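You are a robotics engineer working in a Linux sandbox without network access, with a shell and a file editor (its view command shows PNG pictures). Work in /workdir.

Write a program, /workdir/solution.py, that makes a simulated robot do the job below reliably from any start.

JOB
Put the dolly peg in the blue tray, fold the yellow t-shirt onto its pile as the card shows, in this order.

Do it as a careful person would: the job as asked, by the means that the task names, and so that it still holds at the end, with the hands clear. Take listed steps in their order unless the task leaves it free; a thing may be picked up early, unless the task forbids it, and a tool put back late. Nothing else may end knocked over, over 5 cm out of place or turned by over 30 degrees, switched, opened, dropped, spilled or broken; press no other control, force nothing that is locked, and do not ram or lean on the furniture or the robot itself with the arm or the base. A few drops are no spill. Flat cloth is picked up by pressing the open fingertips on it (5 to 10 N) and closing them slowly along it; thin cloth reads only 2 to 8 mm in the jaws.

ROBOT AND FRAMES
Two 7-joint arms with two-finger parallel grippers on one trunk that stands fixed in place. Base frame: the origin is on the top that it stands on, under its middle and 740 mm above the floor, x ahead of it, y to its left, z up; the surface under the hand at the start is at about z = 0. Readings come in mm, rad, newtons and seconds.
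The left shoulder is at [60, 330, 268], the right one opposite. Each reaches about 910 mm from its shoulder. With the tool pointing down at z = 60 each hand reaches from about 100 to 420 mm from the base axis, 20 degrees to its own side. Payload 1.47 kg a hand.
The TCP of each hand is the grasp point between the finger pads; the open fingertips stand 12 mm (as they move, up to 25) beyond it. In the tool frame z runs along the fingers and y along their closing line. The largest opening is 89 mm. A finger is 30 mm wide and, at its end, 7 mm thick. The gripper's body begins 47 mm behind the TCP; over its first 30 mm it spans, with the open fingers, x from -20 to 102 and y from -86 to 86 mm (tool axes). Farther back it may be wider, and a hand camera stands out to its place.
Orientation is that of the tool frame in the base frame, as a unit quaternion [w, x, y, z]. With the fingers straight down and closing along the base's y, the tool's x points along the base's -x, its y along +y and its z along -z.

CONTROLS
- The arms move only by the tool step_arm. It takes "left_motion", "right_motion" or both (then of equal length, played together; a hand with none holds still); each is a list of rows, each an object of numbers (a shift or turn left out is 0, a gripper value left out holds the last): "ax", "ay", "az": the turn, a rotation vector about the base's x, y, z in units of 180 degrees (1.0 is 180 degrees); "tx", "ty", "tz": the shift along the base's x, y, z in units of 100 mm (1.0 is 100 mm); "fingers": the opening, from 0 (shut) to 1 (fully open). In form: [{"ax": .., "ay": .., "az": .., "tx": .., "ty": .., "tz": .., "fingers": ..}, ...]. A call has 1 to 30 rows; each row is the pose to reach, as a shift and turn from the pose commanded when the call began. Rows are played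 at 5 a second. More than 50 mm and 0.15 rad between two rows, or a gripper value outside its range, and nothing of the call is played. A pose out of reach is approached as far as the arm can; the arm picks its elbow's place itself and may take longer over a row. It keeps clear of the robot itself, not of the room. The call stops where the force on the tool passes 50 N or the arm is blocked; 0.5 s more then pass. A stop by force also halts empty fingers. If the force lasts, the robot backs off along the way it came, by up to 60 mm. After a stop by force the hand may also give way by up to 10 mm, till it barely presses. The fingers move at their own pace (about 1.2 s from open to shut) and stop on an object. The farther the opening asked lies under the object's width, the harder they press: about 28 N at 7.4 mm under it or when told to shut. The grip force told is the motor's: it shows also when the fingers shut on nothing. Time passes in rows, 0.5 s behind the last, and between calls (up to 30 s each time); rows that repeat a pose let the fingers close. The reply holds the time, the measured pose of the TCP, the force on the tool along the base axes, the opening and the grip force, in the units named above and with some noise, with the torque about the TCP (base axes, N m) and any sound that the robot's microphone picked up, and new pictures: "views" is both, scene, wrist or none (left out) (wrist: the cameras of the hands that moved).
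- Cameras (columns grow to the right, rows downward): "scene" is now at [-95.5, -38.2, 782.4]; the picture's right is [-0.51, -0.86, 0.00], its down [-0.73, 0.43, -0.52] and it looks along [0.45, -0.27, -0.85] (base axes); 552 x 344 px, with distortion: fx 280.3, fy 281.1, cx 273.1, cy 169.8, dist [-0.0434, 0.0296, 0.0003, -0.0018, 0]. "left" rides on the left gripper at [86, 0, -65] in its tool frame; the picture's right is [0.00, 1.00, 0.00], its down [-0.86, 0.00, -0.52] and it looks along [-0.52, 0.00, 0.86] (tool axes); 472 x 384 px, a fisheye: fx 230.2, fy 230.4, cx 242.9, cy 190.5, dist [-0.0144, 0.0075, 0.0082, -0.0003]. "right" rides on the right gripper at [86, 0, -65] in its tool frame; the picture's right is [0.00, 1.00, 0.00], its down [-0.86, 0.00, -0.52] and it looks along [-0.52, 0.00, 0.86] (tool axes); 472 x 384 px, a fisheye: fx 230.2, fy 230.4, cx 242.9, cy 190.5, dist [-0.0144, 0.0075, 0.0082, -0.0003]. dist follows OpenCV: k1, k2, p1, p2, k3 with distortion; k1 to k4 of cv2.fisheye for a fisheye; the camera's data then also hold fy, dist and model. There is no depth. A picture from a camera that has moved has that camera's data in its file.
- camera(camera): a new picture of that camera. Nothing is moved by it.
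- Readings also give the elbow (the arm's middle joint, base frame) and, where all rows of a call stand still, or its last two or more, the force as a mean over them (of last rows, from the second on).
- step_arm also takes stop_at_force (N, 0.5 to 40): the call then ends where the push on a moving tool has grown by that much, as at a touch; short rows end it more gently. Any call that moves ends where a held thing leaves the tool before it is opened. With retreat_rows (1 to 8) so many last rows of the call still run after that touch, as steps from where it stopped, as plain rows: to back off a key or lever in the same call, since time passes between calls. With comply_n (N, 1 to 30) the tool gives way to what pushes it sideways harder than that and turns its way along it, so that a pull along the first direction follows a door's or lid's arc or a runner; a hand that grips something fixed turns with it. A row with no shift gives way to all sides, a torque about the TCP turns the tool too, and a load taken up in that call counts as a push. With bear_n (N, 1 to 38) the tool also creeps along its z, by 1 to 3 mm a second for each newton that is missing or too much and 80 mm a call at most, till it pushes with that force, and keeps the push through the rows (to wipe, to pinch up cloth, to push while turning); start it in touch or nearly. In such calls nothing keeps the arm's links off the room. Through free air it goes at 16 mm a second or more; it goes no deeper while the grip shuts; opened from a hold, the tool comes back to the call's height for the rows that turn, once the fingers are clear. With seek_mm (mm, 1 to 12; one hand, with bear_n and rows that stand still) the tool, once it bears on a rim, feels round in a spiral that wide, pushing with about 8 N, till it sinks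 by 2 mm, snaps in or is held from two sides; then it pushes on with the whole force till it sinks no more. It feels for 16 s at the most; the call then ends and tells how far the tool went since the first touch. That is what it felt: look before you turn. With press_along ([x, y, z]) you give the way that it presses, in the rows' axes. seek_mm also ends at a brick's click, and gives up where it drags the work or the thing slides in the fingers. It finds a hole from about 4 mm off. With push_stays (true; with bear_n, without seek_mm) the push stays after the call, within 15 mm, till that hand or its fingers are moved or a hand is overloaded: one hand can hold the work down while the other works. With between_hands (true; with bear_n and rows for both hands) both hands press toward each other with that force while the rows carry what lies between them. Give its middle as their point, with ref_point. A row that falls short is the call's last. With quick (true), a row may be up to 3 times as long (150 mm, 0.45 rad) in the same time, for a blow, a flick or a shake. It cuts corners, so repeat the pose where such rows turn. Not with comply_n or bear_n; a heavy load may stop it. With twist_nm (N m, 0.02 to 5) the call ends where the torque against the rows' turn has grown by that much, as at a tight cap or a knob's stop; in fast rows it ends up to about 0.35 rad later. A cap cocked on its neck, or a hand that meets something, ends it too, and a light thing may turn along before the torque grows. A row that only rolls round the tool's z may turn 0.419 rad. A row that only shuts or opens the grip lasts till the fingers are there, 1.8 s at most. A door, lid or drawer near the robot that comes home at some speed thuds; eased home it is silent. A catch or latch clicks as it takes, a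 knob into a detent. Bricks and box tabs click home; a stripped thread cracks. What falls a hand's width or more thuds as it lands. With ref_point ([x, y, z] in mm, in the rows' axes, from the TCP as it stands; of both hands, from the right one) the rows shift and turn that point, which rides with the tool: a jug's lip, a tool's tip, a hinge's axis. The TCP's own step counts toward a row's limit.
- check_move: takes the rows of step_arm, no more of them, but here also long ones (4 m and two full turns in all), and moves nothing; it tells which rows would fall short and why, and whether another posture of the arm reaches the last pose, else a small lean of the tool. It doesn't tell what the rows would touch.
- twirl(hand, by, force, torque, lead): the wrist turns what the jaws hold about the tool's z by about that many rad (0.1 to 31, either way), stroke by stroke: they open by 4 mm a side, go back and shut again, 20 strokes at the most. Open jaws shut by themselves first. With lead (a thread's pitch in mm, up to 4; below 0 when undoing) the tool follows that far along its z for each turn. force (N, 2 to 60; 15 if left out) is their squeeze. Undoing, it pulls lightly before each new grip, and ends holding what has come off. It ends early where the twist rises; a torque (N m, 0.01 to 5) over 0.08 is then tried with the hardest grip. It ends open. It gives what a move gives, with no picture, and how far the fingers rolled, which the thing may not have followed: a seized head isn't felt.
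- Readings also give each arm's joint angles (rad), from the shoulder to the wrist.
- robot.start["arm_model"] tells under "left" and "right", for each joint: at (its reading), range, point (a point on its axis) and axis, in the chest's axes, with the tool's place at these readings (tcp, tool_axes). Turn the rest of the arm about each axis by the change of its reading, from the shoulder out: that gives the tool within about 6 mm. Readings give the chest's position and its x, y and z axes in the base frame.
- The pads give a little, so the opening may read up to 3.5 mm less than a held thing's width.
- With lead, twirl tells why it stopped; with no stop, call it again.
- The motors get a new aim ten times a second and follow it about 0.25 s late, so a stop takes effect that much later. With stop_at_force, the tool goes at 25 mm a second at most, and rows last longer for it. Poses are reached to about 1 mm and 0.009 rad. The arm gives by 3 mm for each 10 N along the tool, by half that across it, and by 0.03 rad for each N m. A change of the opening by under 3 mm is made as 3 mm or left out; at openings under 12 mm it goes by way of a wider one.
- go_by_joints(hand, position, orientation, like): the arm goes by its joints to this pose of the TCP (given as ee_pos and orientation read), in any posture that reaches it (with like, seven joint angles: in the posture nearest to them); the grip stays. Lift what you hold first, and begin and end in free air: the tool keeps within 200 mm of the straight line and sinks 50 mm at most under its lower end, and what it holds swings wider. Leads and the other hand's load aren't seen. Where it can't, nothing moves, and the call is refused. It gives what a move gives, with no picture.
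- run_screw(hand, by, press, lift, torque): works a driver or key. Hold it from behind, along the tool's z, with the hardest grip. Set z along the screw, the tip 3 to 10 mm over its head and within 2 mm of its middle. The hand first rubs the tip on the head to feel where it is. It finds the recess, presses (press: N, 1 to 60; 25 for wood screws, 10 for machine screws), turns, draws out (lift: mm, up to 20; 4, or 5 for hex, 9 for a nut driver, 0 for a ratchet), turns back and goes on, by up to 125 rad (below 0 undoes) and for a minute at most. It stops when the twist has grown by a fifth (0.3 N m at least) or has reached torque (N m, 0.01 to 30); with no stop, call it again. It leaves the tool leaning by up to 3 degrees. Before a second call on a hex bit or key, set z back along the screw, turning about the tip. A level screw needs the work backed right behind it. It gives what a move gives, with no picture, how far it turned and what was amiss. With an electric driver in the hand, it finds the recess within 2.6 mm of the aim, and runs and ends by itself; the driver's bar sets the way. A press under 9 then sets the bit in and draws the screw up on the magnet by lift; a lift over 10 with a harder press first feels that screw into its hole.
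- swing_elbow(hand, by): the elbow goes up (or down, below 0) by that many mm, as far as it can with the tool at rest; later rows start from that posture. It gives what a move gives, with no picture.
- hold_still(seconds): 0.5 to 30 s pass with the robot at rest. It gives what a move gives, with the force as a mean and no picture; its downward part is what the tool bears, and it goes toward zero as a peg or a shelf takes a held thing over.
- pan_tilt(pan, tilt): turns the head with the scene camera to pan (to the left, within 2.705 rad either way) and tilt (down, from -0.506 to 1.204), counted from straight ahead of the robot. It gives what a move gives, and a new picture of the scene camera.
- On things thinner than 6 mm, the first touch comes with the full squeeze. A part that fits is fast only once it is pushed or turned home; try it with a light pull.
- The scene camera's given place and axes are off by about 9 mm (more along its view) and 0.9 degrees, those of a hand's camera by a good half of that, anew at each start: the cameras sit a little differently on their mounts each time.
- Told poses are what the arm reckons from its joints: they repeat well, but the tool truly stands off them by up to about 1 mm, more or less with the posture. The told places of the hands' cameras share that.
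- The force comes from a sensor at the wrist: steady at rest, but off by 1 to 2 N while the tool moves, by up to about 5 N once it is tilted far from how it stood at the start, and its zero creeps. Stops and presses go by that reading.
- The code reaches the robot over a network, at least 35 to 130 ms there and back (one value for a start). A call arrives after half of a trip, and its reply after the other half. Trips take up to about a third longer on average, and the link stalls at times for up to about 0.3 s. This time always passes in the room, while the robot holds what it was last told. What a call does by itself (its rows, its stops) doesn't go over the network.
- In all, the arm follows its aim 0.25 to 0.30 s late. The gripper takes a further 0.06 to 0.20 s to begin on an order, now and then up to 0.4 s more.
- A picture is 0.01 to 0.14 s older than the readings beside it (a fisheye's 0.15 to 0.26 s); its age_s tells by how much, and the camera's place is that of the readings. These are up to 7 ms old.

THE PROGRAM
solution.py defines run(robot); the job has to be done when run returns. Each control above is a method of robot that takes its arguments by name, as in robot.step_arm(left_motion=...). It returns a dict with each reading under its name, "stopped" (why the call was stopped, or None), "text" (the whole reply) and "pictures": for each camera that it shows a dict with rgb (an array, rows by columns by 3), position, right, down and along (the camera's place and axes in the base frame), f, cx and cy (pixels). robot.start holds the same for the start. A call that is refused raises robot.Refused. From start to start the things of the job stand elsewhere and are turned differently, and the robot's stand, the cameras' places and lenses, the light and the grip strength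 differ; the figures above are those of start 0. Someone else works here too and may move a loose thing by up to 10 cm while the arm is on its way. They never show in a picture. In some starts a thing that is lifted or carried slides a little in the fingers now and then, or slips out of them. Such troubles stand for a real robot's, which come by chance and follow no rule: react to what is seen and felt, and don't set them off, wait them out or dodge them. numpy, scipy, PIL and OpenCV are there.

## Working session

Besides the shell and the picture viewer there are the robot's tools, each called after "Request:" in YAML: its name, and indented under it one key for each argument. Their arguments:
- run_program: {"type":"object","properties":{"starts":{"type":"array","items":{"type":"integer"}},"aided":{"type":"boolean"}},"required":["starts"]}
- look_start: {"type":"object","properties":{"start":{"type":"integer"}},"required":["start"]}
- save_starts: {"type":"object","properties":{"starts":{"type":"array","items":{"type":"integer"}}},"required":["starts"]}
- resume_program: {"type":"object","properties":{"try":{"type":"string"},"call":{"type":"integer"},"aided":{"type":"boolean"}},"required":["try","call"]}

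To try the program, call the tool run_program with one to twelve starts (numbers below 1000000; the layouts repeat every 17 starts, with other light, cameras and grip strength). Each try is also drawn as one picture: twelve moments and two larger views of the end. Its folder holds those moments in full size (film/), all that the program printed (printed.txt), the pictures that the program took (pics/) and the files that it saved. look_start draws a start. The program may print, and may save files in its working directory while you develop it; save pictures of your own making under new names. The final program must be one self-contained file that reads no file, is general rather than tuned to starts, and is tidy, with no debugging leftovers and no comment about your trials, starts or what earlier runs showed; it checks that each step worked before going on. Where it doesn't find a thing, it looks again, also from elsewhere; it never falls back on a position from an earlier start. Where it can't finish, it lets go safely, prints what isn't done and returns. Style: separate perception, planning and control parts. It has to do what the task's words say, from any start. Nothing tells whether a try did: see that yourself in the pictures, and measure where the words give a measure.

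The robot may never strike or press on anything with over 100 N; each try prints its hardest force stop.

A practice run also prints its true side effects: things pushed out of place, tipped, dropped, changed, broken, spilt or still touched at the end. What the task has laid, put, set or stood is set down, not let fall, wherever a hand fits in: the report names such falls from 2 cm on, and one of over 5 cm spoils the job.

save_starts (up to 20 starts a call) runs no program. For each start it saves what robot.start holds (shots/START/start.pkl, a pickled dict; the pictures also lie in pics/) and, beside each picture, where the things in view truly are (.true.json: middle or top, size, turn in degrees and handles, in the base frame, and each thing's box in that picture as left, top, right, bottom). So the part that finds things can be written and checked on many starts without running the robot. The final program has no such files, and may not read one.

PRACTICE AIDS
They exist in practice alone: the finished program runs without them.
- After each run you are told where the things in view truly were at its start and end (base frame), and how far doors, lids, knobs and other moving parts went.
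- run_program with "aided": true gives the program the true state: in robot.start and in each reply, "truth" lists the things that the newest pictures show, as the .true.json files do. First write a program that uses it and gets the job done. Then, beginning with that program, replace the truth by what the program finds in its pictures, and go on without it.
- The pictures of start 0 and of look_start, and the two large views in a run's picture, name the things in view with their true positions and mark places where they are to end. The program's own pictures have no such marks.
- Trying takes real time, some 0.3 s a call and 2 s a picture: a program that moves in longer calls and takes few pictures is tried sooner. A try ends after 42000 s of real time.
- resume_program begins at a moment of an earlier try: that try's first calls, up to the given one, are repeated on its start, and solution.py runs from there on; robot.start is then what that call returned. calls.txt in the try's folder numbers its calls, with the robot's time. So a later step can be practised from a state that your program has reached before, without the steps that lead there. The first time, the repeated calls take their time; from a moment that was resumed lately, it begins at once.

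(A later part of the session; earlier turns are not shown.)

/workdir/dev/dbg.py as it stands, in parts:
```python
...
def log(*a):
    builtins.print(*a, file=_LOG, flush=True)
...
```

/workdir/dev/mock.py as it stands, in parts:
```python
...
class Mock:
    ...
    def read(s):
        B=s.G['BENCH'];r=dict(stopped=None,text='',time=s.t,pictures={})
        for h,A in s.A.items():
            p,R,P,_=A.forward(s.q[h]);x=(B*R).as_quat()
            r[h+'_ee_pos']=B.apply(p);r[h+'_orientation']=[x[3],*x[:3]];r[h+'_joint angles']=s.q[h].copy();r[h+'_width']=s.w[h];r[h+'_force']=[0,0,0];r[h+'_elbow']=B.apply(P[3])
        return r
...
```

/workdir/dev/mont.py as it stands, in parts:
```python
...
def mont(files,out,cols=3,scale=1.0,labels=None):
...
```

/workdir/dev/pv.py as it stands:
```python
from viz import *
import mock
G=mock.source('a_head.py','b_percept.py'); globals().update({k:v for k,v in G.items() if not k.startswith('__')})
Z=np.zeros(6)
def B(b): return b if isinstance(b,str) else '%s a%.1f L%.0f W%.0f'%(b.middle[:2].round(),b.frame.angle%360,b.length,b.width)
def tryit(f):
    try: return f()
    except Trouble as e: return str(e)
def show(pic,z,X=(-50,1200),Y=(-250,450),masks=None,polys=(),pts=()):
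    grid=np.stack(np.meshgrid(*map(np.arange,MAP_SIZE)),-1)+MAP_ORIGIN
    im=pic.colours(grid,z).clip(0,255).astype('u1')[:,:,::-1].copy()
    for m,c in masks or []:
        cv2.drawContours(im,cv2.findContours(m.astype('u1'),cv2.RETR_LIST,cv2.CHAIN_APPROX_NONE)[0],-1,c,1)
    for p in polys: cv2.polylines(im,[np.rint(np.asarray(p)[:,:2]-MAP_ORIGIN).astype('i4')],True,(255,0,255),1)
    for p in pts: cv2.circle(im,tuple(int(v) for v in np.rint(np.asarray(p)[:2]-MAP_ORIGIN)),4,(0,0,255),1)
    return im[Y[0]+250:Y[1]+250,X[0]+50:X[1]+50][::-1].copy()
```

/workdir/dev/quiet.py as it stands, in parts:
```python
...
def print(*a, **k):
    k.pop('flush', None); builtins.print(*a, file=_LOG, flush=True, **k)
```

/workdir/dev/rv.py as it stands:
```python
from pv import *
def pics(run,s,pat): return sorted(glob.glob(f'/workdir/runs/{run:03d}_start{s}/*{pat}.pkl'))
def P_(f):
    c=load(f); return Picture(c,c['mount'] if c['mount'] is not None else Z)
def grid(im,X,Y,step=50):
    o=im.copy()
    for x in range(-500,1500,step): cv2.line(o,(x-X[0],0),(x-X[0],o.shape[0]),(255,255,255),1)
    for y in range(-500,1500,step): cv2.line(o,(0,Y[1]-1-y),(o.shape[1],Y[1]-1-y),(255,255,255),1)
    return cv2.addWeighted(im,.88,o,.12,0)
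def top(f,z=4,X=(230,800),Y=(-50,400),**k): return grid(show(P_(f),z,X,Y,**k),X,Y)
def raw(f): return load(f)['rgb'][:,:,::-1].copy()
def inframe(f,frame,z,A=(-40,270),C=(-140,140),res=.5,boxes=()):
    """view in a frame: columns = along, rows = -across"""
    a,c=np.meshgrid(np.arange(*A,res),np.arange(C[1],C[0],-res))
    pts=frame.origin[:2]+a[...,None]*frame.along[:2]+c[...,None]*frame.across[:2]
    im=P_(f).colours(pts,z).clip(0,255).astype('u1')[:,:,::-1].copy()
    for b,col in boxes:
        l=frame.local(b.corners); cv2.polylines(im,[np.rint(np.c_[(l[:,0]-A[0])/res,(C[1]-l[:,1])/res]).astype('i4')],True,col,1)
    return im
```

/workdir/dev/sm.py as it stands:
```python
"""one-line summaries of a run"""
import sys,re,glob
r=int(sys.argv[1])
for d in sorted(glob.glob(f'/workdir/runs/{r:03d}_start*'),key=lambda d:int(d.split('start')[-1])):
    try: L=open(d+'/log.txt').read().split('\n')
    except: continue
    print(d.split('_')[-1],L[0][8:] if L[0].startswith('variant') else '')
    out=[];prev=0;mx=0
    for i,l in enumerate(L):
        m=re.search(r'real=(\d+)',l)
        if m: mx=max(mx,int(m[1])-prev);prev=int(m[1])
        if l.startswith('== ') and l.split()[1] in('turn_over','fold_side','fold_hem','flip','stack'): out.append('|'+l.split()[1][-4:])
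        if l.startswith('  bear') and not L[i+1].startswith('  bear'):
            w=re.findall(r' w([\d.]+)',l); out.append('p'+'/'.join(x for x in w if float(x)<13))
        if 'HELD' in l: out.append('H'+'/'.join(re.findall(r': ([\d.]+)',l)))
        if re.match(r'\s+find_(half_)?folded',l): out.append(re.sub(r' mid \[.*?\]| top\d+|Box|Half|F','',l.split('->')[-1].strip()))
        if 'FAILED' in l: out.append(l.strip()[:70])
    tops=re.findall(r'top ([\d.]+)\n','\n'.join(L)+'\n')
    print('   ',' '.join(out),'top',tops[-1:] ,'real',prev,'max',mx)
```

View /workdir/dev/m1.png

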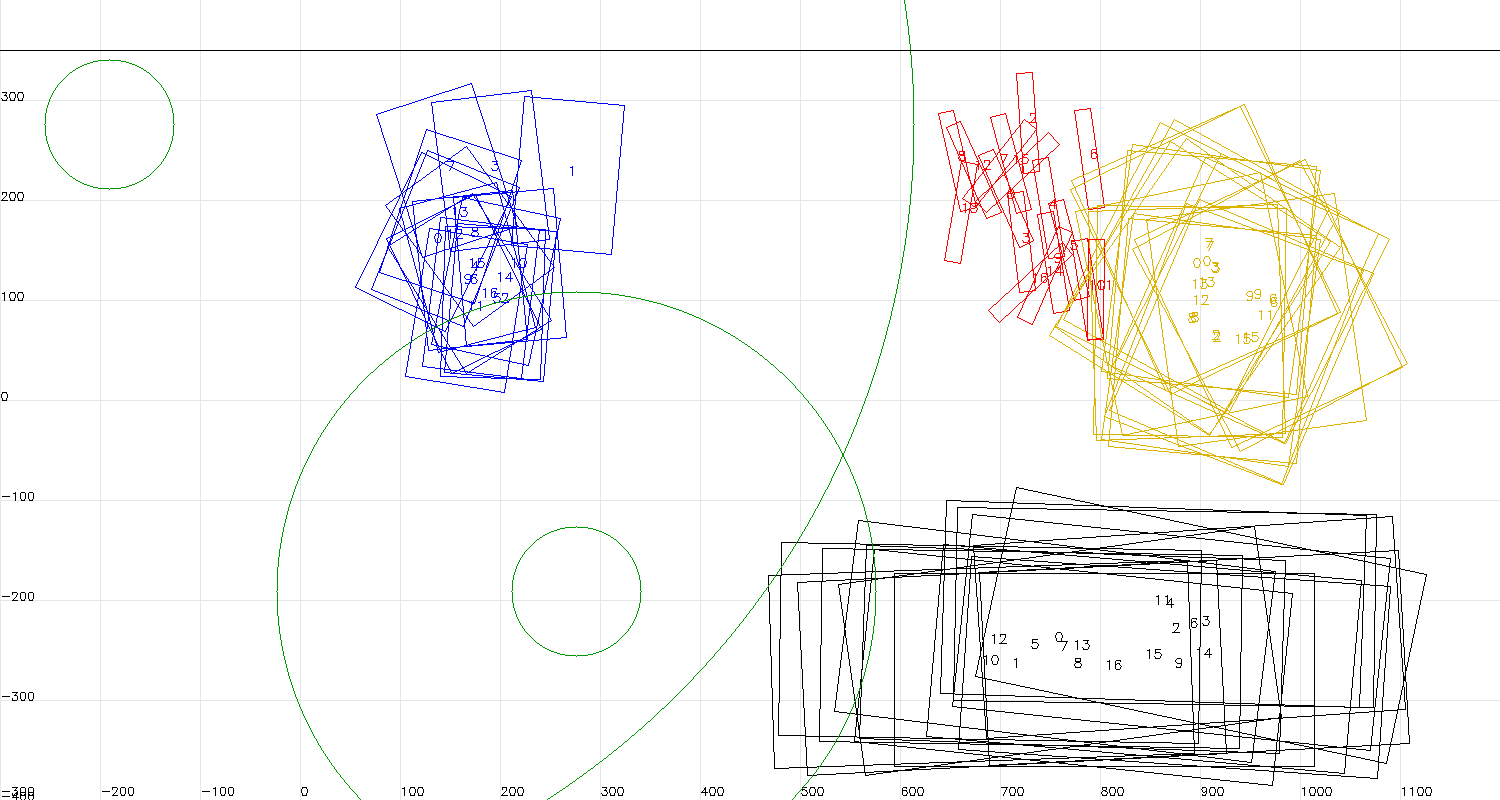

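```bash
cd /workdir/dev; ls ../runs/013_start0 ../runs/013_start0/film; python3 sm.py 13; sed -n '/== flip/,/== stack/p' ../runs/013_start0/log.txt | cut -c1-220; sed -n '/^def plan_hem_lift/,/^def plan_drag/p' ../runs/013_start0/solution.py; cat mont.py
```

```text
../runs/013_start0:
01_calibrate.pkl
02_calibrate.pkl
03_calibrate.pkl
04_calibrate.pkl
05_calibrate.pkl
06_stow_peg.pkl
07_stow_peg.pkl
08_stow_peg.pkl
09_stow_peg.pkl
10_stow_peg.pkl
11_stow_peg.pkl
12_stow_peg.pkl
13_stow_peg.pkl
14_turn_over.pkl
15_fold_side.pkl
16_fold_hem.pkl
17_flip.pkl
18_flip_right.pkl
19_flip_right.pkl
20_flip_right.pkl
21_flip_right.pkl
22_flip_right.pkl
23_stack.pkl
24_stack.pkl
25_stack.pkl
26_stack.pkl
27_stack.pkl
28_stack.pkl
calls.txt
film
film.png
log.txt
pics
printed.txt
solution.py

../runs/013_start0/film:
00_0s.png
01_22s.png
02_33s.png
03_50s.png
04_69s.png
05_91s.png
06_104s.png
07_125s.png
08_152s.png
09_179s.png
10_200s.png
11_228s.png
start0 0 {}
    |over p4.4/4.0 H4.4/4.0 |side ((270,80 a-15.8) corner [ -7. 246.] tip [325. 348.]) p2.0/1.6 H2.0/1.6 |_hem ((299,183 a-16.0) L438 W181) p7.2/5.2 H7.2/4.4 |flip ((396,154 a-18.4) L226 W196) p6.4/6.0 H4.8/4.8 |tack find_folded AILED NotSeen('no yellow cloth is in view') find_folded FAILED NotSeen('no yellow cloth is in view') find_folded AILED NotSeen('the shirt is partly hidden') find_folded FAILED NotSeen('the shirt is partly hidden') find_folded AILED NotSeen('no yellow cloth is in view') find_folded FAILED NotSeen('no yellow cloth is in view') top ['40.0'] real 3167 max 338
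start1 1 {'gc': 35, 'gt': 18, 'fi': 17}
    |over p4.4/3.6 H4.4/3.6 |side ((308,74 a-14.9) corner [ -3. 250.] tip [327. 347.]) p3.2/2.4 H2.8/2.0 |_hem ((337,172 a-14.7) L439 W179) p6.4/3.6 p6.0/5.6 H6.0/5.2 |flip ((391,129 a-9.8) L238 W201) p0.0/6.8 top ['31.0'] real 3295 max 301
start2 2 {'gp': -15, 'fi': 28, 'fd': 260}
    |over p5.9/4.3 H4.0/4.0 |side ((279,78 a-15.3) corner [ -8. 239.] tip [319. 345.]) p4.0/2.6 H2.3/1.7 |_hem ((308,178 a-15.0) L435 W185) p5.9/5.3 H5.3/4.3 |flip ((396,150 a-15.7) L229 W203) p7.3/7.3 H5.9/6.9 |tack ((604,284 a247.4) L223 W210) p5.6 p4.0 H4.0 top ['70.0'] real 4057 max 347
start3 3 {'gc': 80, 'gt': 50, 'fd': 310}
    |over p4.3/3.5 H4.3/3.5 |side ((267,78 a-15.8) corner [ -9. 240.] tip [322. 345.]) p3.2/1.9 H2.7/1.9 |_hem ((298,178 a-15.1) L434 W179) p6.5/4.3 H6.5/4.3 |flip ((396,137 a-17.2) L229 W194) p7.3/7.6 H5.9/6.5 |tack find_folded AILED NotSeen('no yellow cloth is in view') find_folded FAILED NotSeen('no yellow cloth is in view') find_folded AILED NotSeen('no yellow cloth is in view') find_folded FAILED NotSeen('no yellow cloth is in view') find_folded AILED NotSeen('no yellow cloth is in view') find_folded FAILED NotSeen('no yellow cloth is in view') top ['35.0'] real 3241 max 361
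start4 4 {'gg': 24, 'gb': 8, 'fg': 20}
    |over p4.0/4.0 H4.0/4.0 |side ((261,72 a-14.7) corner [ -6. 243.] tip [326. 349.]) p3.2/1.9 H2.9/1.9 |_hem ((291,173 a-14.4) L438 W176) p4.5/4.0 H4.5/4.0 |flip ((399,140 a-14.8) L231 W192) p4.0/4.5 H4.0/4.0 |tack find_folded AILED NotSeen('no yellow cloth is in view') find_folded FAILED NotSeen('no yellow cloth is in view') find_folded AILED NotSeen('no yellow cloth is in view') find_folded FAILED NotSeen('no yellow cloth is in view') find_folded AILED NotSeen('no yellow cloth is in view') find_folded FAILED NotSeen('no yellow cloth is in view') top ['34.0'] real 3131 max 182
start5 5 {'gg': 44, 'gb': 0, 'fg': 34}
    |over p4.2/4.6 H4.2/4.2 |side ((264,85 a-17.0) corner [ -9. 240.] tip [319. 346.]) p2.7/2.3 H2.7/2.3 |_hem ((295,183 a-16.9) L437 W180) p6.5/4.6 H6.1/4.6 |flip ((393,144 a-18.9) L227 W203) p6.8/7.2 H6.5/6.1 |tack find_folded AILED NotSeen('no yellow cloth is in view') find_folded FAILED NotSeen('no yellow cloth is in view') find_folded AILED NotSeen('no yellow cloth is in view') find_folded FAILED NotSeen('no yellow cloth is in view') find_folded AILED NotSeen('no yellow cloth is in view') find_folded FAILED NotSeen('no yellow cloth is in view') top ['33.0'] real 3461 max 372
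start6 6 {'fz': 20, 'fs': 18, 'gs': 18}
    |over p4.4/4.1 H4.1/4.1 |side ((265,74 a-15.0) corner [ -8. 235.] tip [321. 347.]) p3.0/1.9 H2.2/1.9 |_hem ((294,172 a-14.8) L437 W179) p6.3/3.7 H5.9/3.7 |flip ((394,133 a-12.7) L235 W205) p4.4/6.3 H4.1/4.8 |tack find_folded AILED NotSeen('no yellow cloth is in view') find_folded FAILED NotSeen('no yellow cloth is in view') find_folded AILED NotSeen('no yellow cloth is in view') find_folded FAILED NotSeen('no yellow cloth is in view') find_folded AILED NotSeen('no yellow cloth is in view') find_folded FAILED NotSeen('no yellow cloth is in view') top ['34.0'] real 3177 max 357
start9 9 {'lead': 180, 'fh': 20, 'gc': 25, 'gt': 15, 'gg': 22, 'fg': 34}
    |over p4.0/4.9 H4.0/4.9 |side ((255,76 a-15.3) corner [ -9. 240.] tip [323. 346.]) p4.0/2.0 H2.3/2.0 |_hem ((283,175 a-14.8) L437 W177) p6.8/5.6 H6.8/5.2 |flip ((392,131 a-14.6) L236 W194) p7.6/5.9 H7.2/5.6 |tack find_folded AILED NotSeen('no yellow cloth is in view') find_folded FAILED NotSeen('no yellow cloth is in view') find_folded AILED NotSeen('no yellow cloth is in view') find_folded FAILED NotSeen('no yellow cloth is in view') find_folded AILED NotSeen('no yellow cloth is in view') find_folded FAILED NotSeen('no yellow cloth is in view') top ['35.0'] real 2882 max 189
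start13 13 {'lead': 180, 'fh': 20, 'gc': 40, 'gg': 28}
    |over p4.3/4.3 H4.3/3.9 |side ((268,79 a-15.6) corner [ -7. 247.] tip [326. 345.]) p2.7/2.3 H2.3/2.3 |_hem ((295,181 a-15.9) L438 W177) p6.2/6.2 H5.9/4.3 |flip ((396,139 a-15.6) L227 W196) p6.2/7.0 H5.1/6.6 |tack find_folded AILED NotSeen('no yellow cloth is in view') find_folded FAILED NotSeen('no yellow cloth is in view') find_folded AILED NotSeen('no yellow cloth is in view') find_folded FAILED NotSeen('no yellow cloth is in view') find_folded AILED NotSeen('no yellow cloth is in view') find_folded FAILED NotSeen('no yellow cloth is in view') top ['36.0'] real 3069 max 221
start14 14 {'lead': 180, 'fh': 25, 'gc': 55, 'gg': 34, 'fg': 20}
    |over p4.0/4.4 H4.0/4.4 |side ((263,78 a-15.6) corner [ -9. 241.] tip [308. 335.]) p2.4/4.0 H2.4/4.0 |_hem ((292,177 a-15.9) L435 W179) p6.8/6.0 H6.4/5.2 |flip ((400,140 a-18.6) L230 W197) p7.2/6.8 H6.0/6.4 |tack find_folded AILED NotSeen('no yellow cloth is in view') find_folded FAILED NotSeen('no yellow cloth is in view') find_folded AILED NotSeen('no yellow cloth is in view') find_folded FAILED NotSeen('no yellow cloth is in view') find_folded AILED NotSeen('no yellow cloth is in view') find_folded FAILED NotSeen('no yellow cloth is in view') top ['40.0'] real 3306 max 455
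== flip Box(F(379,160 a-16.0) mid [488. 128.] L228 W193 top14)
  jump #98 t=166.8 real=1990 l [200 480 250] F[-1  0  0] w18.0 q7=-0.48 eY284 | r [489 133 170] F[0 0 0] w18.0 q7=-0.30 eY-206
  step #99 t=168.6 real=1995 l [200 480 250] F[-1  0  0] w18.0 q7=-0.48 eY284 | r [489 133 170] F[0 0 0] w88.8 q7=-0.30 eY-206
    pic 17_flip #101
      truth [[597, 45, 4], [629, 139, 2], [484, 74, 12], [510, 196, 5], [587, 112, 2]] top 38.0
    find_folded -> Box(F(396,154 a-18.4) mid [504. 118.] L226 W196 top14)
  jump #102 t=174.4 real=2012 l [200 480 250] F[-1  0  0] w18.0 q7=-0.48 eY284 | r [382  79 117] F[0 0 0] w88.8 q7=2.83 eY-221
  jump #103 t=177.9 real=2020 l [430 224 118] F[0 0 0] w18.0 q7=1.14 eY281 | r [382  79 117] F[0 0 0] w88.8 q7=2.83 eY-221
  step #104 t=179.3 real=2052 l [430 223  10] F[-1  0  4] w32.0 q7=1.09 eY281 | r [383  81   9] F[ 1 -1  6] w32.5 q7=2.85 eY-177
    pic 18_flip_right #105
      truth [[592, 45, 4], [624, 139, 2], [479, 73, 13], [508, 195, 5], [583, 111, 2]] top 32.0
  bear #106 t=180.8 real=2112 l [432 222   9] F[-1  0  7] w32.5 q7=1.09 eY281 | r [383  81   9] F[ 0 -2  9] w32.5 q7=2.85 eY-176
  bear #107 t=182.1 real=2156 l [432 222  10] F[ 0 -1  8] w22.8 q7=1.09 eY281 | r [383  81   9] F[ 1 -1  8] w23.2 q7=2.84 eY-177
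  bear #108 t=183.3 real=2220 l [432 222  10] F[-1  0  8] w14.0 q7=1.09 eY281 | r [383  82  10] F[ 1 -1  8] w14.4 q7=2.84 eY-177
  bear #109 t=188.9 real=2558 l [432 223   9] F[ 0 -1  8] w6.4 q7=1.09 eY281 | r [383  82   9] F[ 2 -1  8] w6.0 q7=2.83 eY-176
  step #110 t=190.4 real=2647 l [427 222  26] F[-2  0  0] w4.8 q7=1.11 eY281 | r [380  75  24] F[2 0 0] w4.8 q7=2.83 eY-188
    pic 19_flip_right #111
      truth [[578, 42, 6], [613, 139, 2], [471, 72, 12], [499, 195, 5], [576, 110, 2]] top 40.0
    HELD flip {'left': 4.8, 'right': 4.8}
  step #112 t=193.5 real=2763 l [512 165 245] F[ 0  0 -1] w4.8 q7=1.56 eY258 | r [510  21 241] F[ 0  0 -1] w4.8 q7=2.48 eY-261
  step #113 t=196.2 real=2853 l [408  38 242] F[ 0 -1  0] w4.4 q7=2.57 eY213 | r [545 -26 240] F[0 1 0] w4.8 q7=1.27 eY-286
    pic 20_flip_right #114
      truth [[559, -23, 36], [426, 75, 38], [513, -5, 119], [430, 14, 109], [457, 3, 43]] top 256.0
  step #115 t=200.2 real=3009 l [521 283  32] F[0 0 0] w4.4 q7=2.38 eY267 | r [659 219  28] F[0 0 0] w4.8 q7=1.15 eY-15
    pic 21_flip_right #116
      truth [[624, 44, 21], [448, 146, 12], [581, 142, 5], [499, 161, 23], [499, 93, 2]] top 46.0
  step #117 t=202.8 real=3097 l [529 300 112] F[-1  0  0] w24.4 q7=2.40 eY275 | r [666 236 108] F[0 0 0] w23.6 q7=1.20 eY-31
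    pic 22_flip_right #118
      truth [[624, 44, 21], [448, 145, 12], [580, 141, 5], [499, 161, 22], [499, 93, 2]] top 40.0
  jump #119 t=206.9 real=3108 l [200 480 250] F[0 0 0] w24.4 q7=-0.47 eY286 | r [666 236 108] F[0 0 0] w23.6 q7=1.20 eY-31
== stack Box(F(599,269 a245.0) mid [551. 167.] L226 W196 top14)
def plan_hem_lift(strip, shoulders):
    """Raises the hem by its corners and draws the strip back till its collar end is within reach of both hands."""
    grips = {hand: replace(hem_pose(strip, shoulders, hand, P.ca, 1, P.cb), gap=P.cg) for hand in HANDS}
    collar = strip.frame.point(strip.length, strip.width / 2)
    back = max(0.0, np.linalg.norm((collar - shoulders['left'])[:2]) - HEM_REACH)
    leg = {hand: [hem_pose(strip, shoulders, hand, ahead, height) for ahead, height in ((35 - back / 2, 80), (64 - back, 100))]
           for hand in HANDS}
    return Stroke(grips, [leg], {}, dict.fromkeys(HANDS, 3.5), strip.frame.along)


def plan_hem_lay(strip, shoulders, collar, length):
    """Lays the raised hem toward the collar end, now at `collar`, to leave a packet of this length."""
    fold = collar - length
    reach = strip.length - length - 20
    way = ((-0.15, 0.78 * reach), (0.2, 0.75 * reach), (0.55, 0.55 * reach), (0.85, P.ch + 20), (1, P.ch))
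    leg = {hand: [hem_pose(strip, shoulders, hand, fold + part * reach, height, -P.ct * max(part, 0) * (hand == 'right'))
                  for part, height in way] for hand in HANDS}
    return Stroke({}, [leg], {hand: sweep_off(path[-1], strip.frame.along, P.cs, 36) for hand, path in leg.items()})


def plan_landing():
    """Where the packet is laid collar side up: the middle of its folded edge, pointing away from the collar."""
    return Frame(np.array([550.0, 165.0 if P.lead == 90 else 70.0, 0.0]) + 115 * heading(P.fh), P.fh)


def plan_flip(packet, goal, shoulders):
    """Lifts the packet by the corners of its folded edge, turns it as it hangs and lays it down on its other face."""
    frame, half = packet.frame, packet.width / 2 - P.fi
    hanging = packet.length + 12

    def both(way):
        return {hand: [corner_pose(axes, half, shoulders, hand, ahead, height) for axes, ahead, height in way] for hand in HANDS}

    grips = {hand: replace(path[0], gap=P.fg + 6) for hand, path in both([(frame, P.fg / 2 - 3, 3)]).items()}
    midway = Frame((frame.point(130) + goal.point(-P.fd)) / 2, (frame.angle + goal.angle) / 2)
    lift = both([(frame, 55, 110), (frame, 105, 200), (frame, 130, hanging), (midway, 0, hanging + 5), (goal, -P.fd - 10, hanging)])
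    lay = both([(goal, ahead, height) for ahead, height in ((25 - P.fd, hanging - 45), (-170, 125), (-90, 62), (-45, P.fz + 8), (-20, P.fz))])
    release = {hand: sweep_off(path[-1], goal.along, P.fs, 36) for hand, path in lay.items()}
    return Stroke(grips, [lift, lay], release, dict.fromkeys(HANDS, 3.5), frame.along)


def plan_drag(packet, pile):
import sys,cv2,numpy as np
def mont(files,out,cols=3,scale=1.0,labels=None):
    ims=[cv2.imread(f) if isinstance(f,str) else f for f in files]
    ims=[cv2.resize(i,None,fx=scale,fy=scale,interpolation=cv2.INTER_CUBIC if scale>1 else cv2.INTER_AREA) for i in ims]
    h=max(i.shape[0] for i in ims);w=max(i.shape[1] for i in ims)
    rows=(len(ims)+cols-1)//cols
    M=np.zeros((rows*h,cols*w,3),np.uint8)
    for k,i in enumerate(ims):
        r,c=divmod(k,cols);M[r*h:r*h+i.shape[0],c*w:c*w+i.shape[1]]=i
        l=labels[k] if labels else (files[k].split('/')[-1] if isinstance(files[k],str) else str(k))
        cv2.putText(M,str(l),(c*w+4,r*h+14),0,0.5,(255,255,255),1)
    cv2.imwrite(out,M)
if __name__=='__main__':
    mont(sys.argv[4:],sys.argv[1],int(sys.argv[2]),float(sys.argv[3]))
```

```bash
cd /workdir/dev; cat > t3.py <<'E'
from rv import *
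ims=[];lab=[]
for s in (0,3,4,9,13,14):
    fs=pics(13,s,'_flip*')
    for f in (fs[0],fs[2],fs[3],fs[4],fs[5]): ims.append(raw(f)); lab.append('%d %s'%(s,f.split('/')[-1][:2]))
mont(ims,'m1.png',5,.75,lab)
E
python3 t3.py
```

```text
(no output)
```

View /workdir/dev/m1.png

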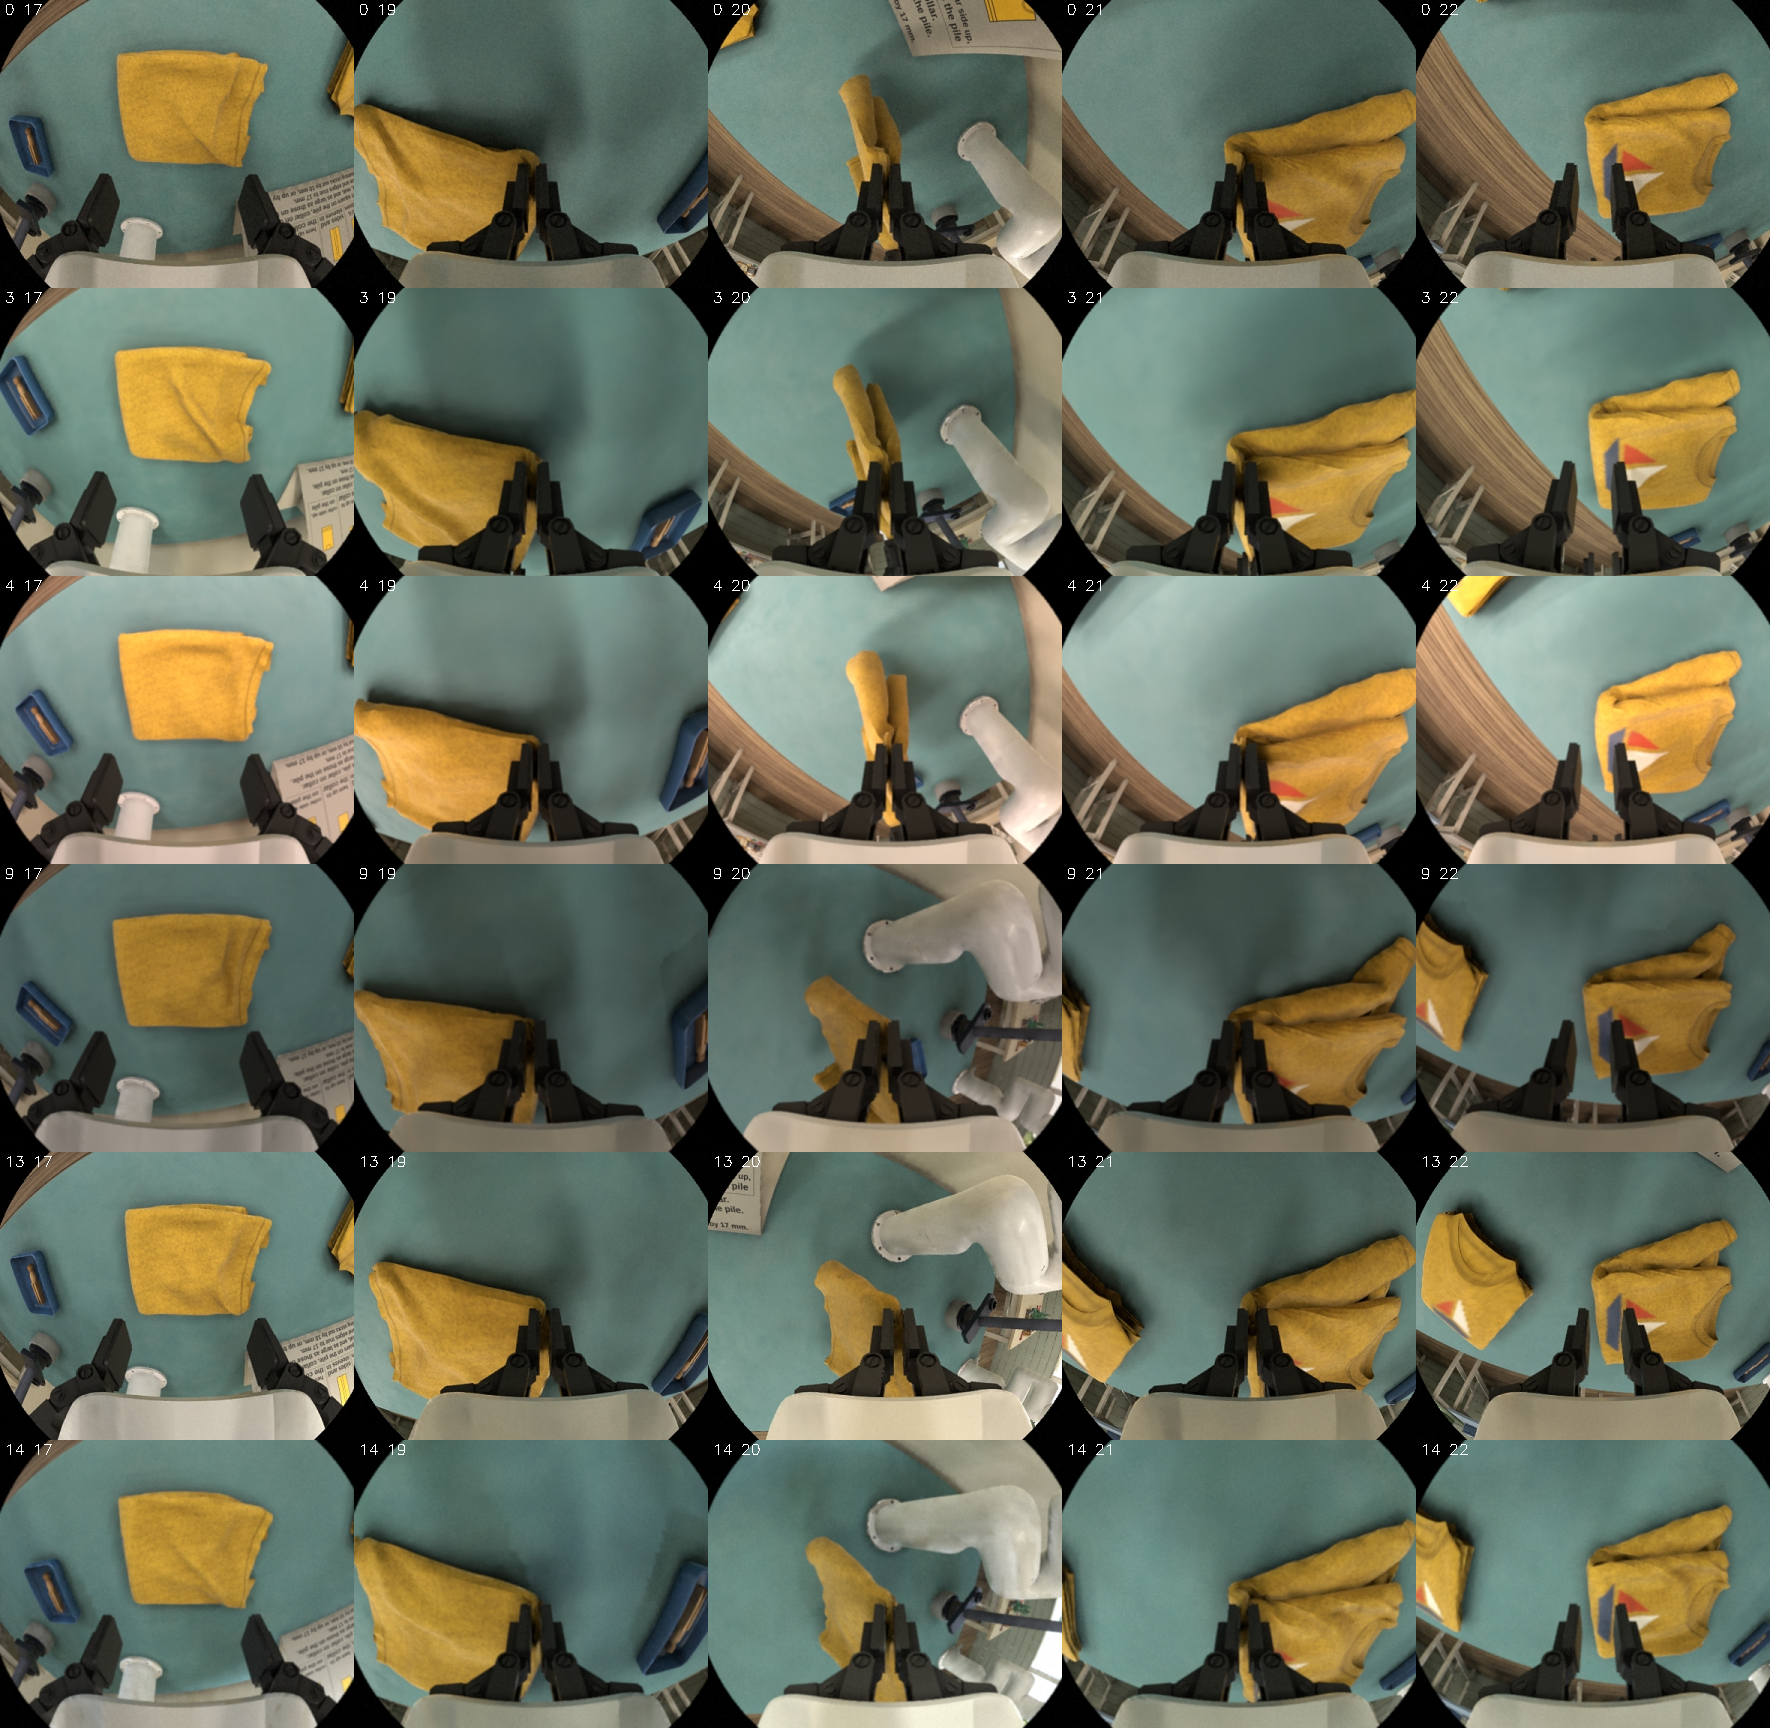

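```bash
cd /workdir/dev; for s in 0 1 2 3 4 5 6 7 13 14; do echo "start $s $(head -1 ../runs/014_start$s/log.txt | cut -c1-120)"; python3 - <<E
import re
L=open('../runs/014_start$s/log.txt').read().split('\n')
out=[];st=''
for i,l in enumerate(L):
    if l.startswith('== '): out.append('\n   '+l.split()[1][:9].ljust(9)) if l.split()[1] in('fold_hem','flip','stack') else None; st=l.split()[1]
    if l.startswith('  bear') and st in('fold_hem','flip','stack'):
        m=re.findall(r'\[\s*(-?\d+)\s+(-?\d+)\s+(-?\d+)\] F\[.*?\] w([\d.]+)',l)
        out.append(' '+'/'.join('%s@%s'%(x[2],x[3].split('.')[0] if float(x[3])>9 else x[3]) for x in m if int(x[2])<60))
print(''.join(out)[1:])
E
done; cat ../src/b_percept.py | sed -n 1,290p
```

```text
start 0 variant 0 {}
   fold_hem  4@39/5@38 5@25/6@26 5@13/6@15 5@4.8/7@3.2 9@4.8/3@48 9@4.8/5@32 9@4.8/6@18 9@4.8/6@5.6
   flip      9@46/6@46 9@32/7@32 9@18/8@17 8@3.2/7@4.0
   stack     5@40 6@28 7@15 7@4.0
start 1 variant 1 {'gc': 35, 'gt': 18, 'fg': 46, 'fi': 26}
   fold_hem  5@38/4@38 7@26/5@26 7@12/5@12 6@4.0/5@3.6
   flip      12@52/5@52 13@36/7@36 13@18/8@20 12@5.6/9@6.8
   stack     6@40 7@28 8@14 8@5.2
start 2 variant 2 {'mode': 'side', 'reach': 780, 'fg': 30, 'fi': 36, 'fp': 35, 'fh': 255, 'fz': 32}
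   fold_hem  4@38/4@38 5@24/5@24 5@14/5@15 5@5.0/5@4.0
   flip      7@36/5@36 7@24/4@26 8@15/5@15 8@3.6/6@4.0
   stack     1@40 3@26 2@13 2@6.3
start 3 variant 3 {'gc': 80, 'gt': 50, 'fg': 34, 'fb': 6, 'reach': 705}
   fold_hem  5@38/5@38 6@26/5@27 6@14/6@14 6@4.3/5@4.3
   flip      9@40/6@40 9@28/7@28 9@15/8@15 8@4.3/8@4.1
   stack     5@40 7@29 8@15 7@4.1
start 4 variant 4 {'gg': 26, 'gb': 8, 'fg': 50, 'fb': 4, 'reach': 705}
   fold_hem  4@38/4@38 5@25/5@27 5@13/5@15 5@5.1/5@4.5
   flip      8@56/2@57 10@38/6@40
start 5 variant 5 {'gg': 44, 'gb': 4, 'fi': 36, 'bl': 10}
   fold_hem  5@38/4@38 6@24/5@25 7@15/5@13 6@6.5/5@5.7
   flip      11@46/7@46 12@31/8@32 12@18/8@16 11@5.3/8@3.4
   stack     4@50 7@33 8@17 8@7.2
start 6 variant 6 {'fz': 18, 'fs': 18, 'gs': 18, 'fe': 8, 'fg': 36, 'fp': 20}
   fold_hem  5@38/4@38 6@24/5@25 6@14/6@14 6@6.3/5@4.8
   flip      11@42/8@40 12@27/9@29 11@14/9@16 10@4.8/9@5.9
   stack     5@40 5@25 5@14 5@3.7
start 7 variant 7 {'mode': 'side', 'reach': 780, 'fg': 30, 'fi': 30, 'fp': 15, 'fh': 280, 'fz': 32, 'gg': 40}
   fold_hem  4@38/5@38 5@26/6@27 5@14/6@15 5@5.9/6@5.3
   flip      8@36/5@36 8@25/4@23 9@13/4@13 9@5.3/4@4.5 7@46/9@3.9 8@32/9@3.9 8@18/9@3.9 8@2.0/9@4.5 6@56/9@3.9 8@39/9@3.9 8@22/9@4.5 8@3.9/9@4.5
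   stack     1@47 3@33 4@18 4@3.6
start 13 variant 13 {'mode': 'side', 'reach': 780, 'fg': 38, 'fi': 36, 'fp': 50, 'fh': 240, 'fz': 32, 'gc': 45}
   fold_hem  5@38/4@38 6@27/5@27 6@15/5@16 5@2.7/5@4.7 3@49/6@4.3 5@34/6@4.3 5@19/6@4.3 5@5.9/6@4.3
   flip      8@44/2@44 9@31/5@30 8@17/4@16 6@0.0/4@6.2 7@55/9@5.9 8@38/9@5.9 8@22/9@5.9 6@0.0/9@5.9 5@64/9@5.9 8@46/9@5.9 8@26/9@5.9 6@1.6/9@5.9
start 14 variant 14 {'mode': 'side', 'reach': 780, 'fg': 24, 'fi': 44, 'fp': 35, 'fh': 255, 'fz': 32, 'gg': 28}
   fold_hem  4@38/4@38 6@24/5@26 6@15/5@14 5@4.8/5@4.4
   flip      7@30/4@30 7@21/5@21 8@13/6@12 8@7.2/5@4.0
   stack     4@34 5@22 6@13 6@4.4


# ================================================================ perception

MAP_ORIGIN = np.array([-50.0, -250.0])    # the top views cover the bench at 1 mm to a pixel
MAP_SIZE = (1250, 700)
MOUNT_ERROR = np.array([5, 5, 5, 0.01, 0.01, 0.01])    # how far a camera may sit off its told place (mm, rad)
CLOTH_TOP = 2.0


def disc(radius):
    return cv2.getStructuringElement(cv2.MORPH_ELLIPSE, (2 * radius + 1,) * 2)


def grown(mask, by):
    return cv2.dilate(mask.astype(np.uint8), disc(by)) > 0


def opened(mask, by):
    return cv2.morphologyEx(mask.astype(np.uint8), cv2.MORPH_OPEN, disc(by)) > 0


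def closed(mask, by):
    return cv2.morphologyEx(mask.astype(np.uint8), cv2.MORPH_CLOSE, disc(by)) > 0


def area(outline):
    return cv2.contourArea(outline.astype(np.float32))


def centre_of(outline):
    moments = cv2.moments(outline.astype(np.float32))
    return np.array([moments['m10'], moments['m01'], 0]) / moments['m00']


def normals_of(outline):
    tangents = np.roll(outline, -4, 0) - np.roll(outline, 4, 0)
    return tangents[:, ::-1] * [-1, 1] / (np.linalg.norm(tangents, axis=1, keepdims=True) + 1e-9)


class Picture:
    """A picture of a hand's fisheye camera; `mount` corrects the camera's told place and axes."""

    def __init__(self, shot, mount):
        self.shot = shot
        told = to_bench([shot['right'], shot['down'], shot['along']])
        self.position = to_bench(shot['position']) + mount[:3] @ told
        self.axes = Rotation.from_rotvec(mount[3:]).as_matrix() @ told

    def rays(self, points, z):
        """Directions, in the camera's axes, to these points at the height z."""
        return (np.insert(points[..., :2], 2, z, axis=-1) - self.position) @ self.axes.T

    def ground(self, rays, z):
        """Where rays meet the height z."""
        ways = rays @ self.axes
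        return self.position[:2] + ways[..., :2] * (z - self.position[2]) / ways[..., 2:]

    def colours(self, points, z):
        """Colours of the points at the height z; black where they are out of view."""
        rays, shot = self.rays(points, z), self.shot
        off_axis = np.hypot(rays[..., 0], rays[..., 1]) + 1e-9
        angle = np.arctan2(off_axis, rays[..., 2])
        scale = angle * np.polyval([*shot['dist'][::-1], 1], angle ** 2) / off_axis
        columns = np.where(angle < 1.02, shot['f'] * rays[..., 0] * scale + shot['cx'], -9)
        rows = shot['fy'] * rays[..., 1] * scale + shot['cy']
        smooth = cv2.GaussianBlur(shot['rgb'].astype(np.float32), (0, 0), 0.6)
        return cv2.remap(smooth, columns.astype(np.float32), rows.astype(np.float32), cv2.INTER_LINEAR)


class TopView:
    """A picture laid out on the plane at the height z, and sorted by colour."""

    def __init__(self, picture, z):
        self.picture, self.z = picture, z
        grid = np.stack(np.meshgrid(*map(np.arange, MAP_SIZE)), -1) + MAP_ORIGIN
        colours = picture.colours(grid, z) + 1
        red, green, blue = colours.transpose(2, 0, 1)
        teal = (green > 1.12 * red) & (blue > 0.85 * green) & (blue < 1.1 * green) & (green > 50)
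        if teal.sum() < 3000:
            raise NotSeen('the bench is not in view')
        bench = np.median(colours[teal], axis=0)
        red, green, blue = (colours / bench).transpose(2, 0, 1)
        self.lit = colours.max(-1) > 0.42 * bench[1]
        self.yellowness = (green - blue) / (green + blue) * self.lit
        self.warmth = (red - green) / (red + green) * self.lit
        self.bench = self.lit & (np.abs(self.yellowness) < 0.07) & (np.abs(self.warmth) < 0.06)
        self.cool = blue > 0.85 * red
        self.yellow = opened((self.yellowness > 0.3) & (self.warmth > 0.1), 3)
        self.cloth = grown(self.yellow, 5) & (self.yellowness > 0.16)

    @staticmethod
    def outlines(mask, least):
        """Outlines of the mask's patches with at least this area, the largest first."""
        contours = cv2.findContours(mask.astype(np.uint8), cv2.RETR_EXTERNAL, cv2.CHAIN_APPROX_NONE)[0]
        return [gaussian_filter1d(contour[:, 0] + MAP_ORIGIN, 1.5, axis=0, mode='wrap')
                for contour in sorted(contours, key=cv2.contourArea, reverse=True) if cv2.contourArea(contour) >= least]

    @staticmethod
    def region(outline):
        mask = np.zeros(MAP_SIZE[::-1], np.uint8)
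        return cv2.fillPoly(mask, [np.rint(outline[:, :2] - MAP_ORIGIN).astype(np.int32)], 1) > 0

    @staticmethod
    def at(mask, points):
        cells = np.clip(np.rint(points[..., :2] - MAP_ORIGIN).astype(int), 0, np.array(MAP_SIZE) - 1)
        return mask[cells[..., 1], cells[..., 0]]

    def hull(self, points):
        """The convex outline round these points."""
        return self.outlines(self.region(cv2.convexHull(points[:, :2].astype(np.float32))[:, 0]), 0)[0]

    def hidden_by(self, box):
        """The part of the view that a box covers."""
        lid = self.picture.ground(self.picture.rays(box.corners, box.top), self.z)
        return grown(self.region(self.hull(np.vstack([lid, box.corners[:, :2]]))), 8)

    def cloth_near(self, place, least, pile=None):
        """Outline of the piece of yellow cloth that is nearest to a place."""
        mask = self.cloth if pile is None else opened(self.cloth & ~self.hidden_by(pile), 3)
        pieces = self.outlines(mask, least)
        if not pieces:
            raise NotSeen('no yellow cloth is in view')
        return min(pieces, key=lambda piece: np.linalg.norm((centre_of(piece) - place)[:2]))

    def free_edges(self, outline):
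        """Which of an outline's points border on something that is seen, so that they are true edges."""
        return self.at(self.lit, outline + 9 * normals_of(outline))

    def whole(self, outline, name):
        if self.free_edges(outline).mean() < 0.95:
            raise NotSeen(f'the {name} is partly hidden')
        return outline

    def print_in(self, outline):
        """Middle of the print on a piece of cloth, or None if it shows none."""
        inside = ~grown(~self.region(outline), 6)
        rows, columns = np.nonzero(opened(inside & self.lit & ~self.bench & (self.yellowness < 0.12), 4))
        return np.array([*(MAP_ORIGIN + [columns.mean(), rows.mean()]), 0]) if len(rows) > 800 else None


def fit_mount(pictures):
    """The camera's mounting error that brings several pictures of the spread shirt into line."""
    rays = []
    for picture in pictures:
        view = TopView(picture, CLOTH_TOP)
        outline = spread_outline(view)
        rays.append(picture.rays(outline[view.at(view.bench, outline + 9 * normals_of(outline))], CLOTH_TOP))

    def misfit(scaled):
        first, *others = [Picture(picture.shot, scaled * MOUNT_ERROR).ground(seen, CLOTH_TOP)
                          for picture, seen in zip(pictures, rays)]
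        points = np.vstack(others)[::3]
        nearest = cKDTree(first).query(points)[1]
        gaps = np.sum((points - first[nearest]) * normals_of(first)[nearest], axis=1)
        return np.r_[np.arcsinh(gaps) / 3, scaled]

    return least_squares(misfit, np.zeros(6), max_nfev=40).x * MOUNT_ERROR


def height_of(pictures, points, z):
    """The true height of a spot that two pictures show at these points of the plane z."""
    gaps = [np.subtract(*[picture.ground(picture.rays(point, z), level) for picture, point in zip(pictures, points)])
            for level in (z, z + 1)]
    slope = gaps[1] - gaps[0]
    return z - gaps[0] @ slope / (slope @ slope)


def fit_edge(along, across):
    """Offset and slope of the straight line through most of these points."""
    if len(along) < 25:
        raise NotSeen('an edge of the cloth is missing')
    return least_squares(lambda line: line[0] + line[1] * along - across, [np.median(across), 0], loss='soft_l1').x


def side_line(frame, outline, side, start, end):
    """The outline's left (1) or right (-1) edge between two stations, as offset and slope in the frame."""
    along, across = frame.local(outline).T
    chosen = (along > start) & (along < end) & (side * normals_of(outline) @ frame.across[:2] > 0.7)
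    return fit_edge(along[chosen], across[chosen])


def end_station(frame, outline, side, low, high):
    """Where the outline's front (1) or rear (-1) end lies, between two offsets across the frame."""
    along, across = frame.local(outline).T
    chosen = (across > low) & (across < high) & (side * normals_of(outline) @ frame.along[:2] > 0.5)
    if chosen.sum() < 5:
        raise NotSeen('an end of the cloth is missing')
    return float(np.median(along[chosen]))


def fit_box(outline, angle, top=0.0, straight=(0.1, 0.85)):
    """The rectangle that fits an outline which points roughly at this angle; its sides are straight in the given part."""
    frame = Frame(centre_of(outline), angle)
    for _ in range(3):
        along = frame.local(outline)[:, 0]
        stations = along.min() + np.ptp(along) * np.array(straight)
        left, right = (side_line(frame, outline, side, *stations) for side in (1, -1))
        width = left[0] - right[0] + (left[1] - right[1]) * stations.mean()
        frame = Frame(frame.point(0, (left[0] + right[0]) / 2), frame.angle + math.degrees((left[1] + right[1]) / 2))
    rear = end_station(frame, outline, -1, -0.4 * width, 0.4 * width)
    return Box(Frame(frame.point(rear), frame.angle), frame.local(outline)[:, 0].max() - rear, width, top)


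def enclosing_box(outline, top):
    (x, y), sides, angle = cv2.minAreaRect(outline.astype(np.float32))
    angle += 90 * (sides[1] > sides[0])
    return Box(Frame(np.array([x, y, 0]) - max(sides) / 2 * heading(angle), angle), max(sides), min(sides), top)


def find_tray(picture):
    view = TopView(picture, 22)
    for outline in view.outlines(opened(closed((view.yellowness < -0.11) & (view.warmth < 0.03), 4), 5), 7000):
        tray = enclosing_box(outline, 30)
        if 120 < tray.length < 200 and 80 < tray.width < 140:
            return tray
    raise NotSeen('the blue tray is not in view')


def find_peg(picture, z=8.0):
    """The patch of bare wood that has the shape of a dolly peg and lies on the bench, in the tray or on cloth."""
    view = TopView(picture, z)
    pegs = []
    for outline in view.outlines(opened(closed((view.warmth > 0.12) & ~view.cloth, 3), 3), 700):
        peg = enclosing_box(outline, z + 8)
        if (85 < peg.length < 115 and 9 < peg.width < 34 and area(outline) > 0.6 * peg.length * peg.width
                and np.median(view.warmth[view.region(outline)]) > 0.19
                and view.at(view.cool | view.cloth, outline + 10 * normals_of(outline)).mean() > 0.8):
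            pegs.append(peg)
    if not pegs:
        raise NotSeen('the dolly peg is not in view')
    return min(pegs, key=lambda peg: abs(peg.length - 100) + abs(peg.width - 16))


def spread_outline(view):
    pieces = view.outlines(view.cloth, 30000)
    if not pieces:
        raise NotSeen('the spread shirt is not in view')
    return pieces[0]


def find_shirt(picture, fold_line):
    """The spread shirt, face up."""
    view = TopView(picture, CLOTH_TOP)
    outline = view.whole(spread_outline(view), 'shirt')
    mark = view.print_in(outline)
    if mark is None:
        raise NotSeen('the shirt shows no print')
    body = fit_box(outline, bearing(mark - centre_of(outline)), straight=(0.05, 0.5))
    return Shirt(body.frame, body.length, body.width, end_station(body.frame, outline, 1, fold_line, fold_line + 24))


def find_printed(picture, z, near=None):
    """A folded shirt that lies collar side up at the height z, and the middle of its print."""
    view = TopView(picture, z)
    hulls = [hull for hull in map(view.hull, view.outlines(view.cloth, 15000)) if area(hull) < 70000]
    pieces = [(piece, mark) for piece, mark in zip(hulls, map(view.print_in, hulls)) if mark is not None]
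    if not pieces:
        raise NotSeen('the pile is not in view')
    piece, mark = pieces[0] if near is None else min(pieces, key=lambda found: np.linalg.norm(found[1] - near))
    return fit_box(piece, bearing(centre_of(piece) - mark), z), mark


def find_half_folded(picture, expected, pile):
    """The shirt, face down with one side folded in, where it lies about as the box `expected`."""
    view = TopView(picture, CLOTH_TOP + 2)
    outline = view.whole(view.cloth_near(expected.middle, 50000, pile), 'shirt')
    offset, slope = side_line(expected.frame, outline, -1, 40, expected.length - 70)
    frame = Frame(expected.frame.point(0, offset), expected.frame.angle + math.degrees(slope))
    along, across = frame.local(outline).T
    hem = end_station(frame, outline, -1, 20, expected.width)
    offset, slope = side_line(frame, outline, 1, hem + 15, hem + 120)
    far = offset + slope * hem
    corner = frame.point(end_station(frame, outline, -1, far - 50, far - 10), far)
    tip = np.argmax(across)
    return HalfFolded(Frame(frame.point(hem), frame.angle), corner, frame.point(along[tip], across[tip]))


def find_folded(picture, expected, pile):
    """The shirt, folded to a rectangle that lies about as the box `expected`."""
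    view = TopView(picture, expected.top)
    outline = view.whole(view.cloth_near(expected.middle, 20000, pile), 'shirt')
    return fit_box(view.hull(outline) if expected.length < 300 else outline, expected.frame.angle, expected.top)


def find_collar(picture, strip, pile):
    """How far along the strip its collar end reaches."""
    view = TopView(picture, strip.top)
    along, across = strip.frame.local(view.cloth_near(strip.middle, 5000, pile)).T
    return float(along[np.abs(across) < strip.width / 2].max())
```

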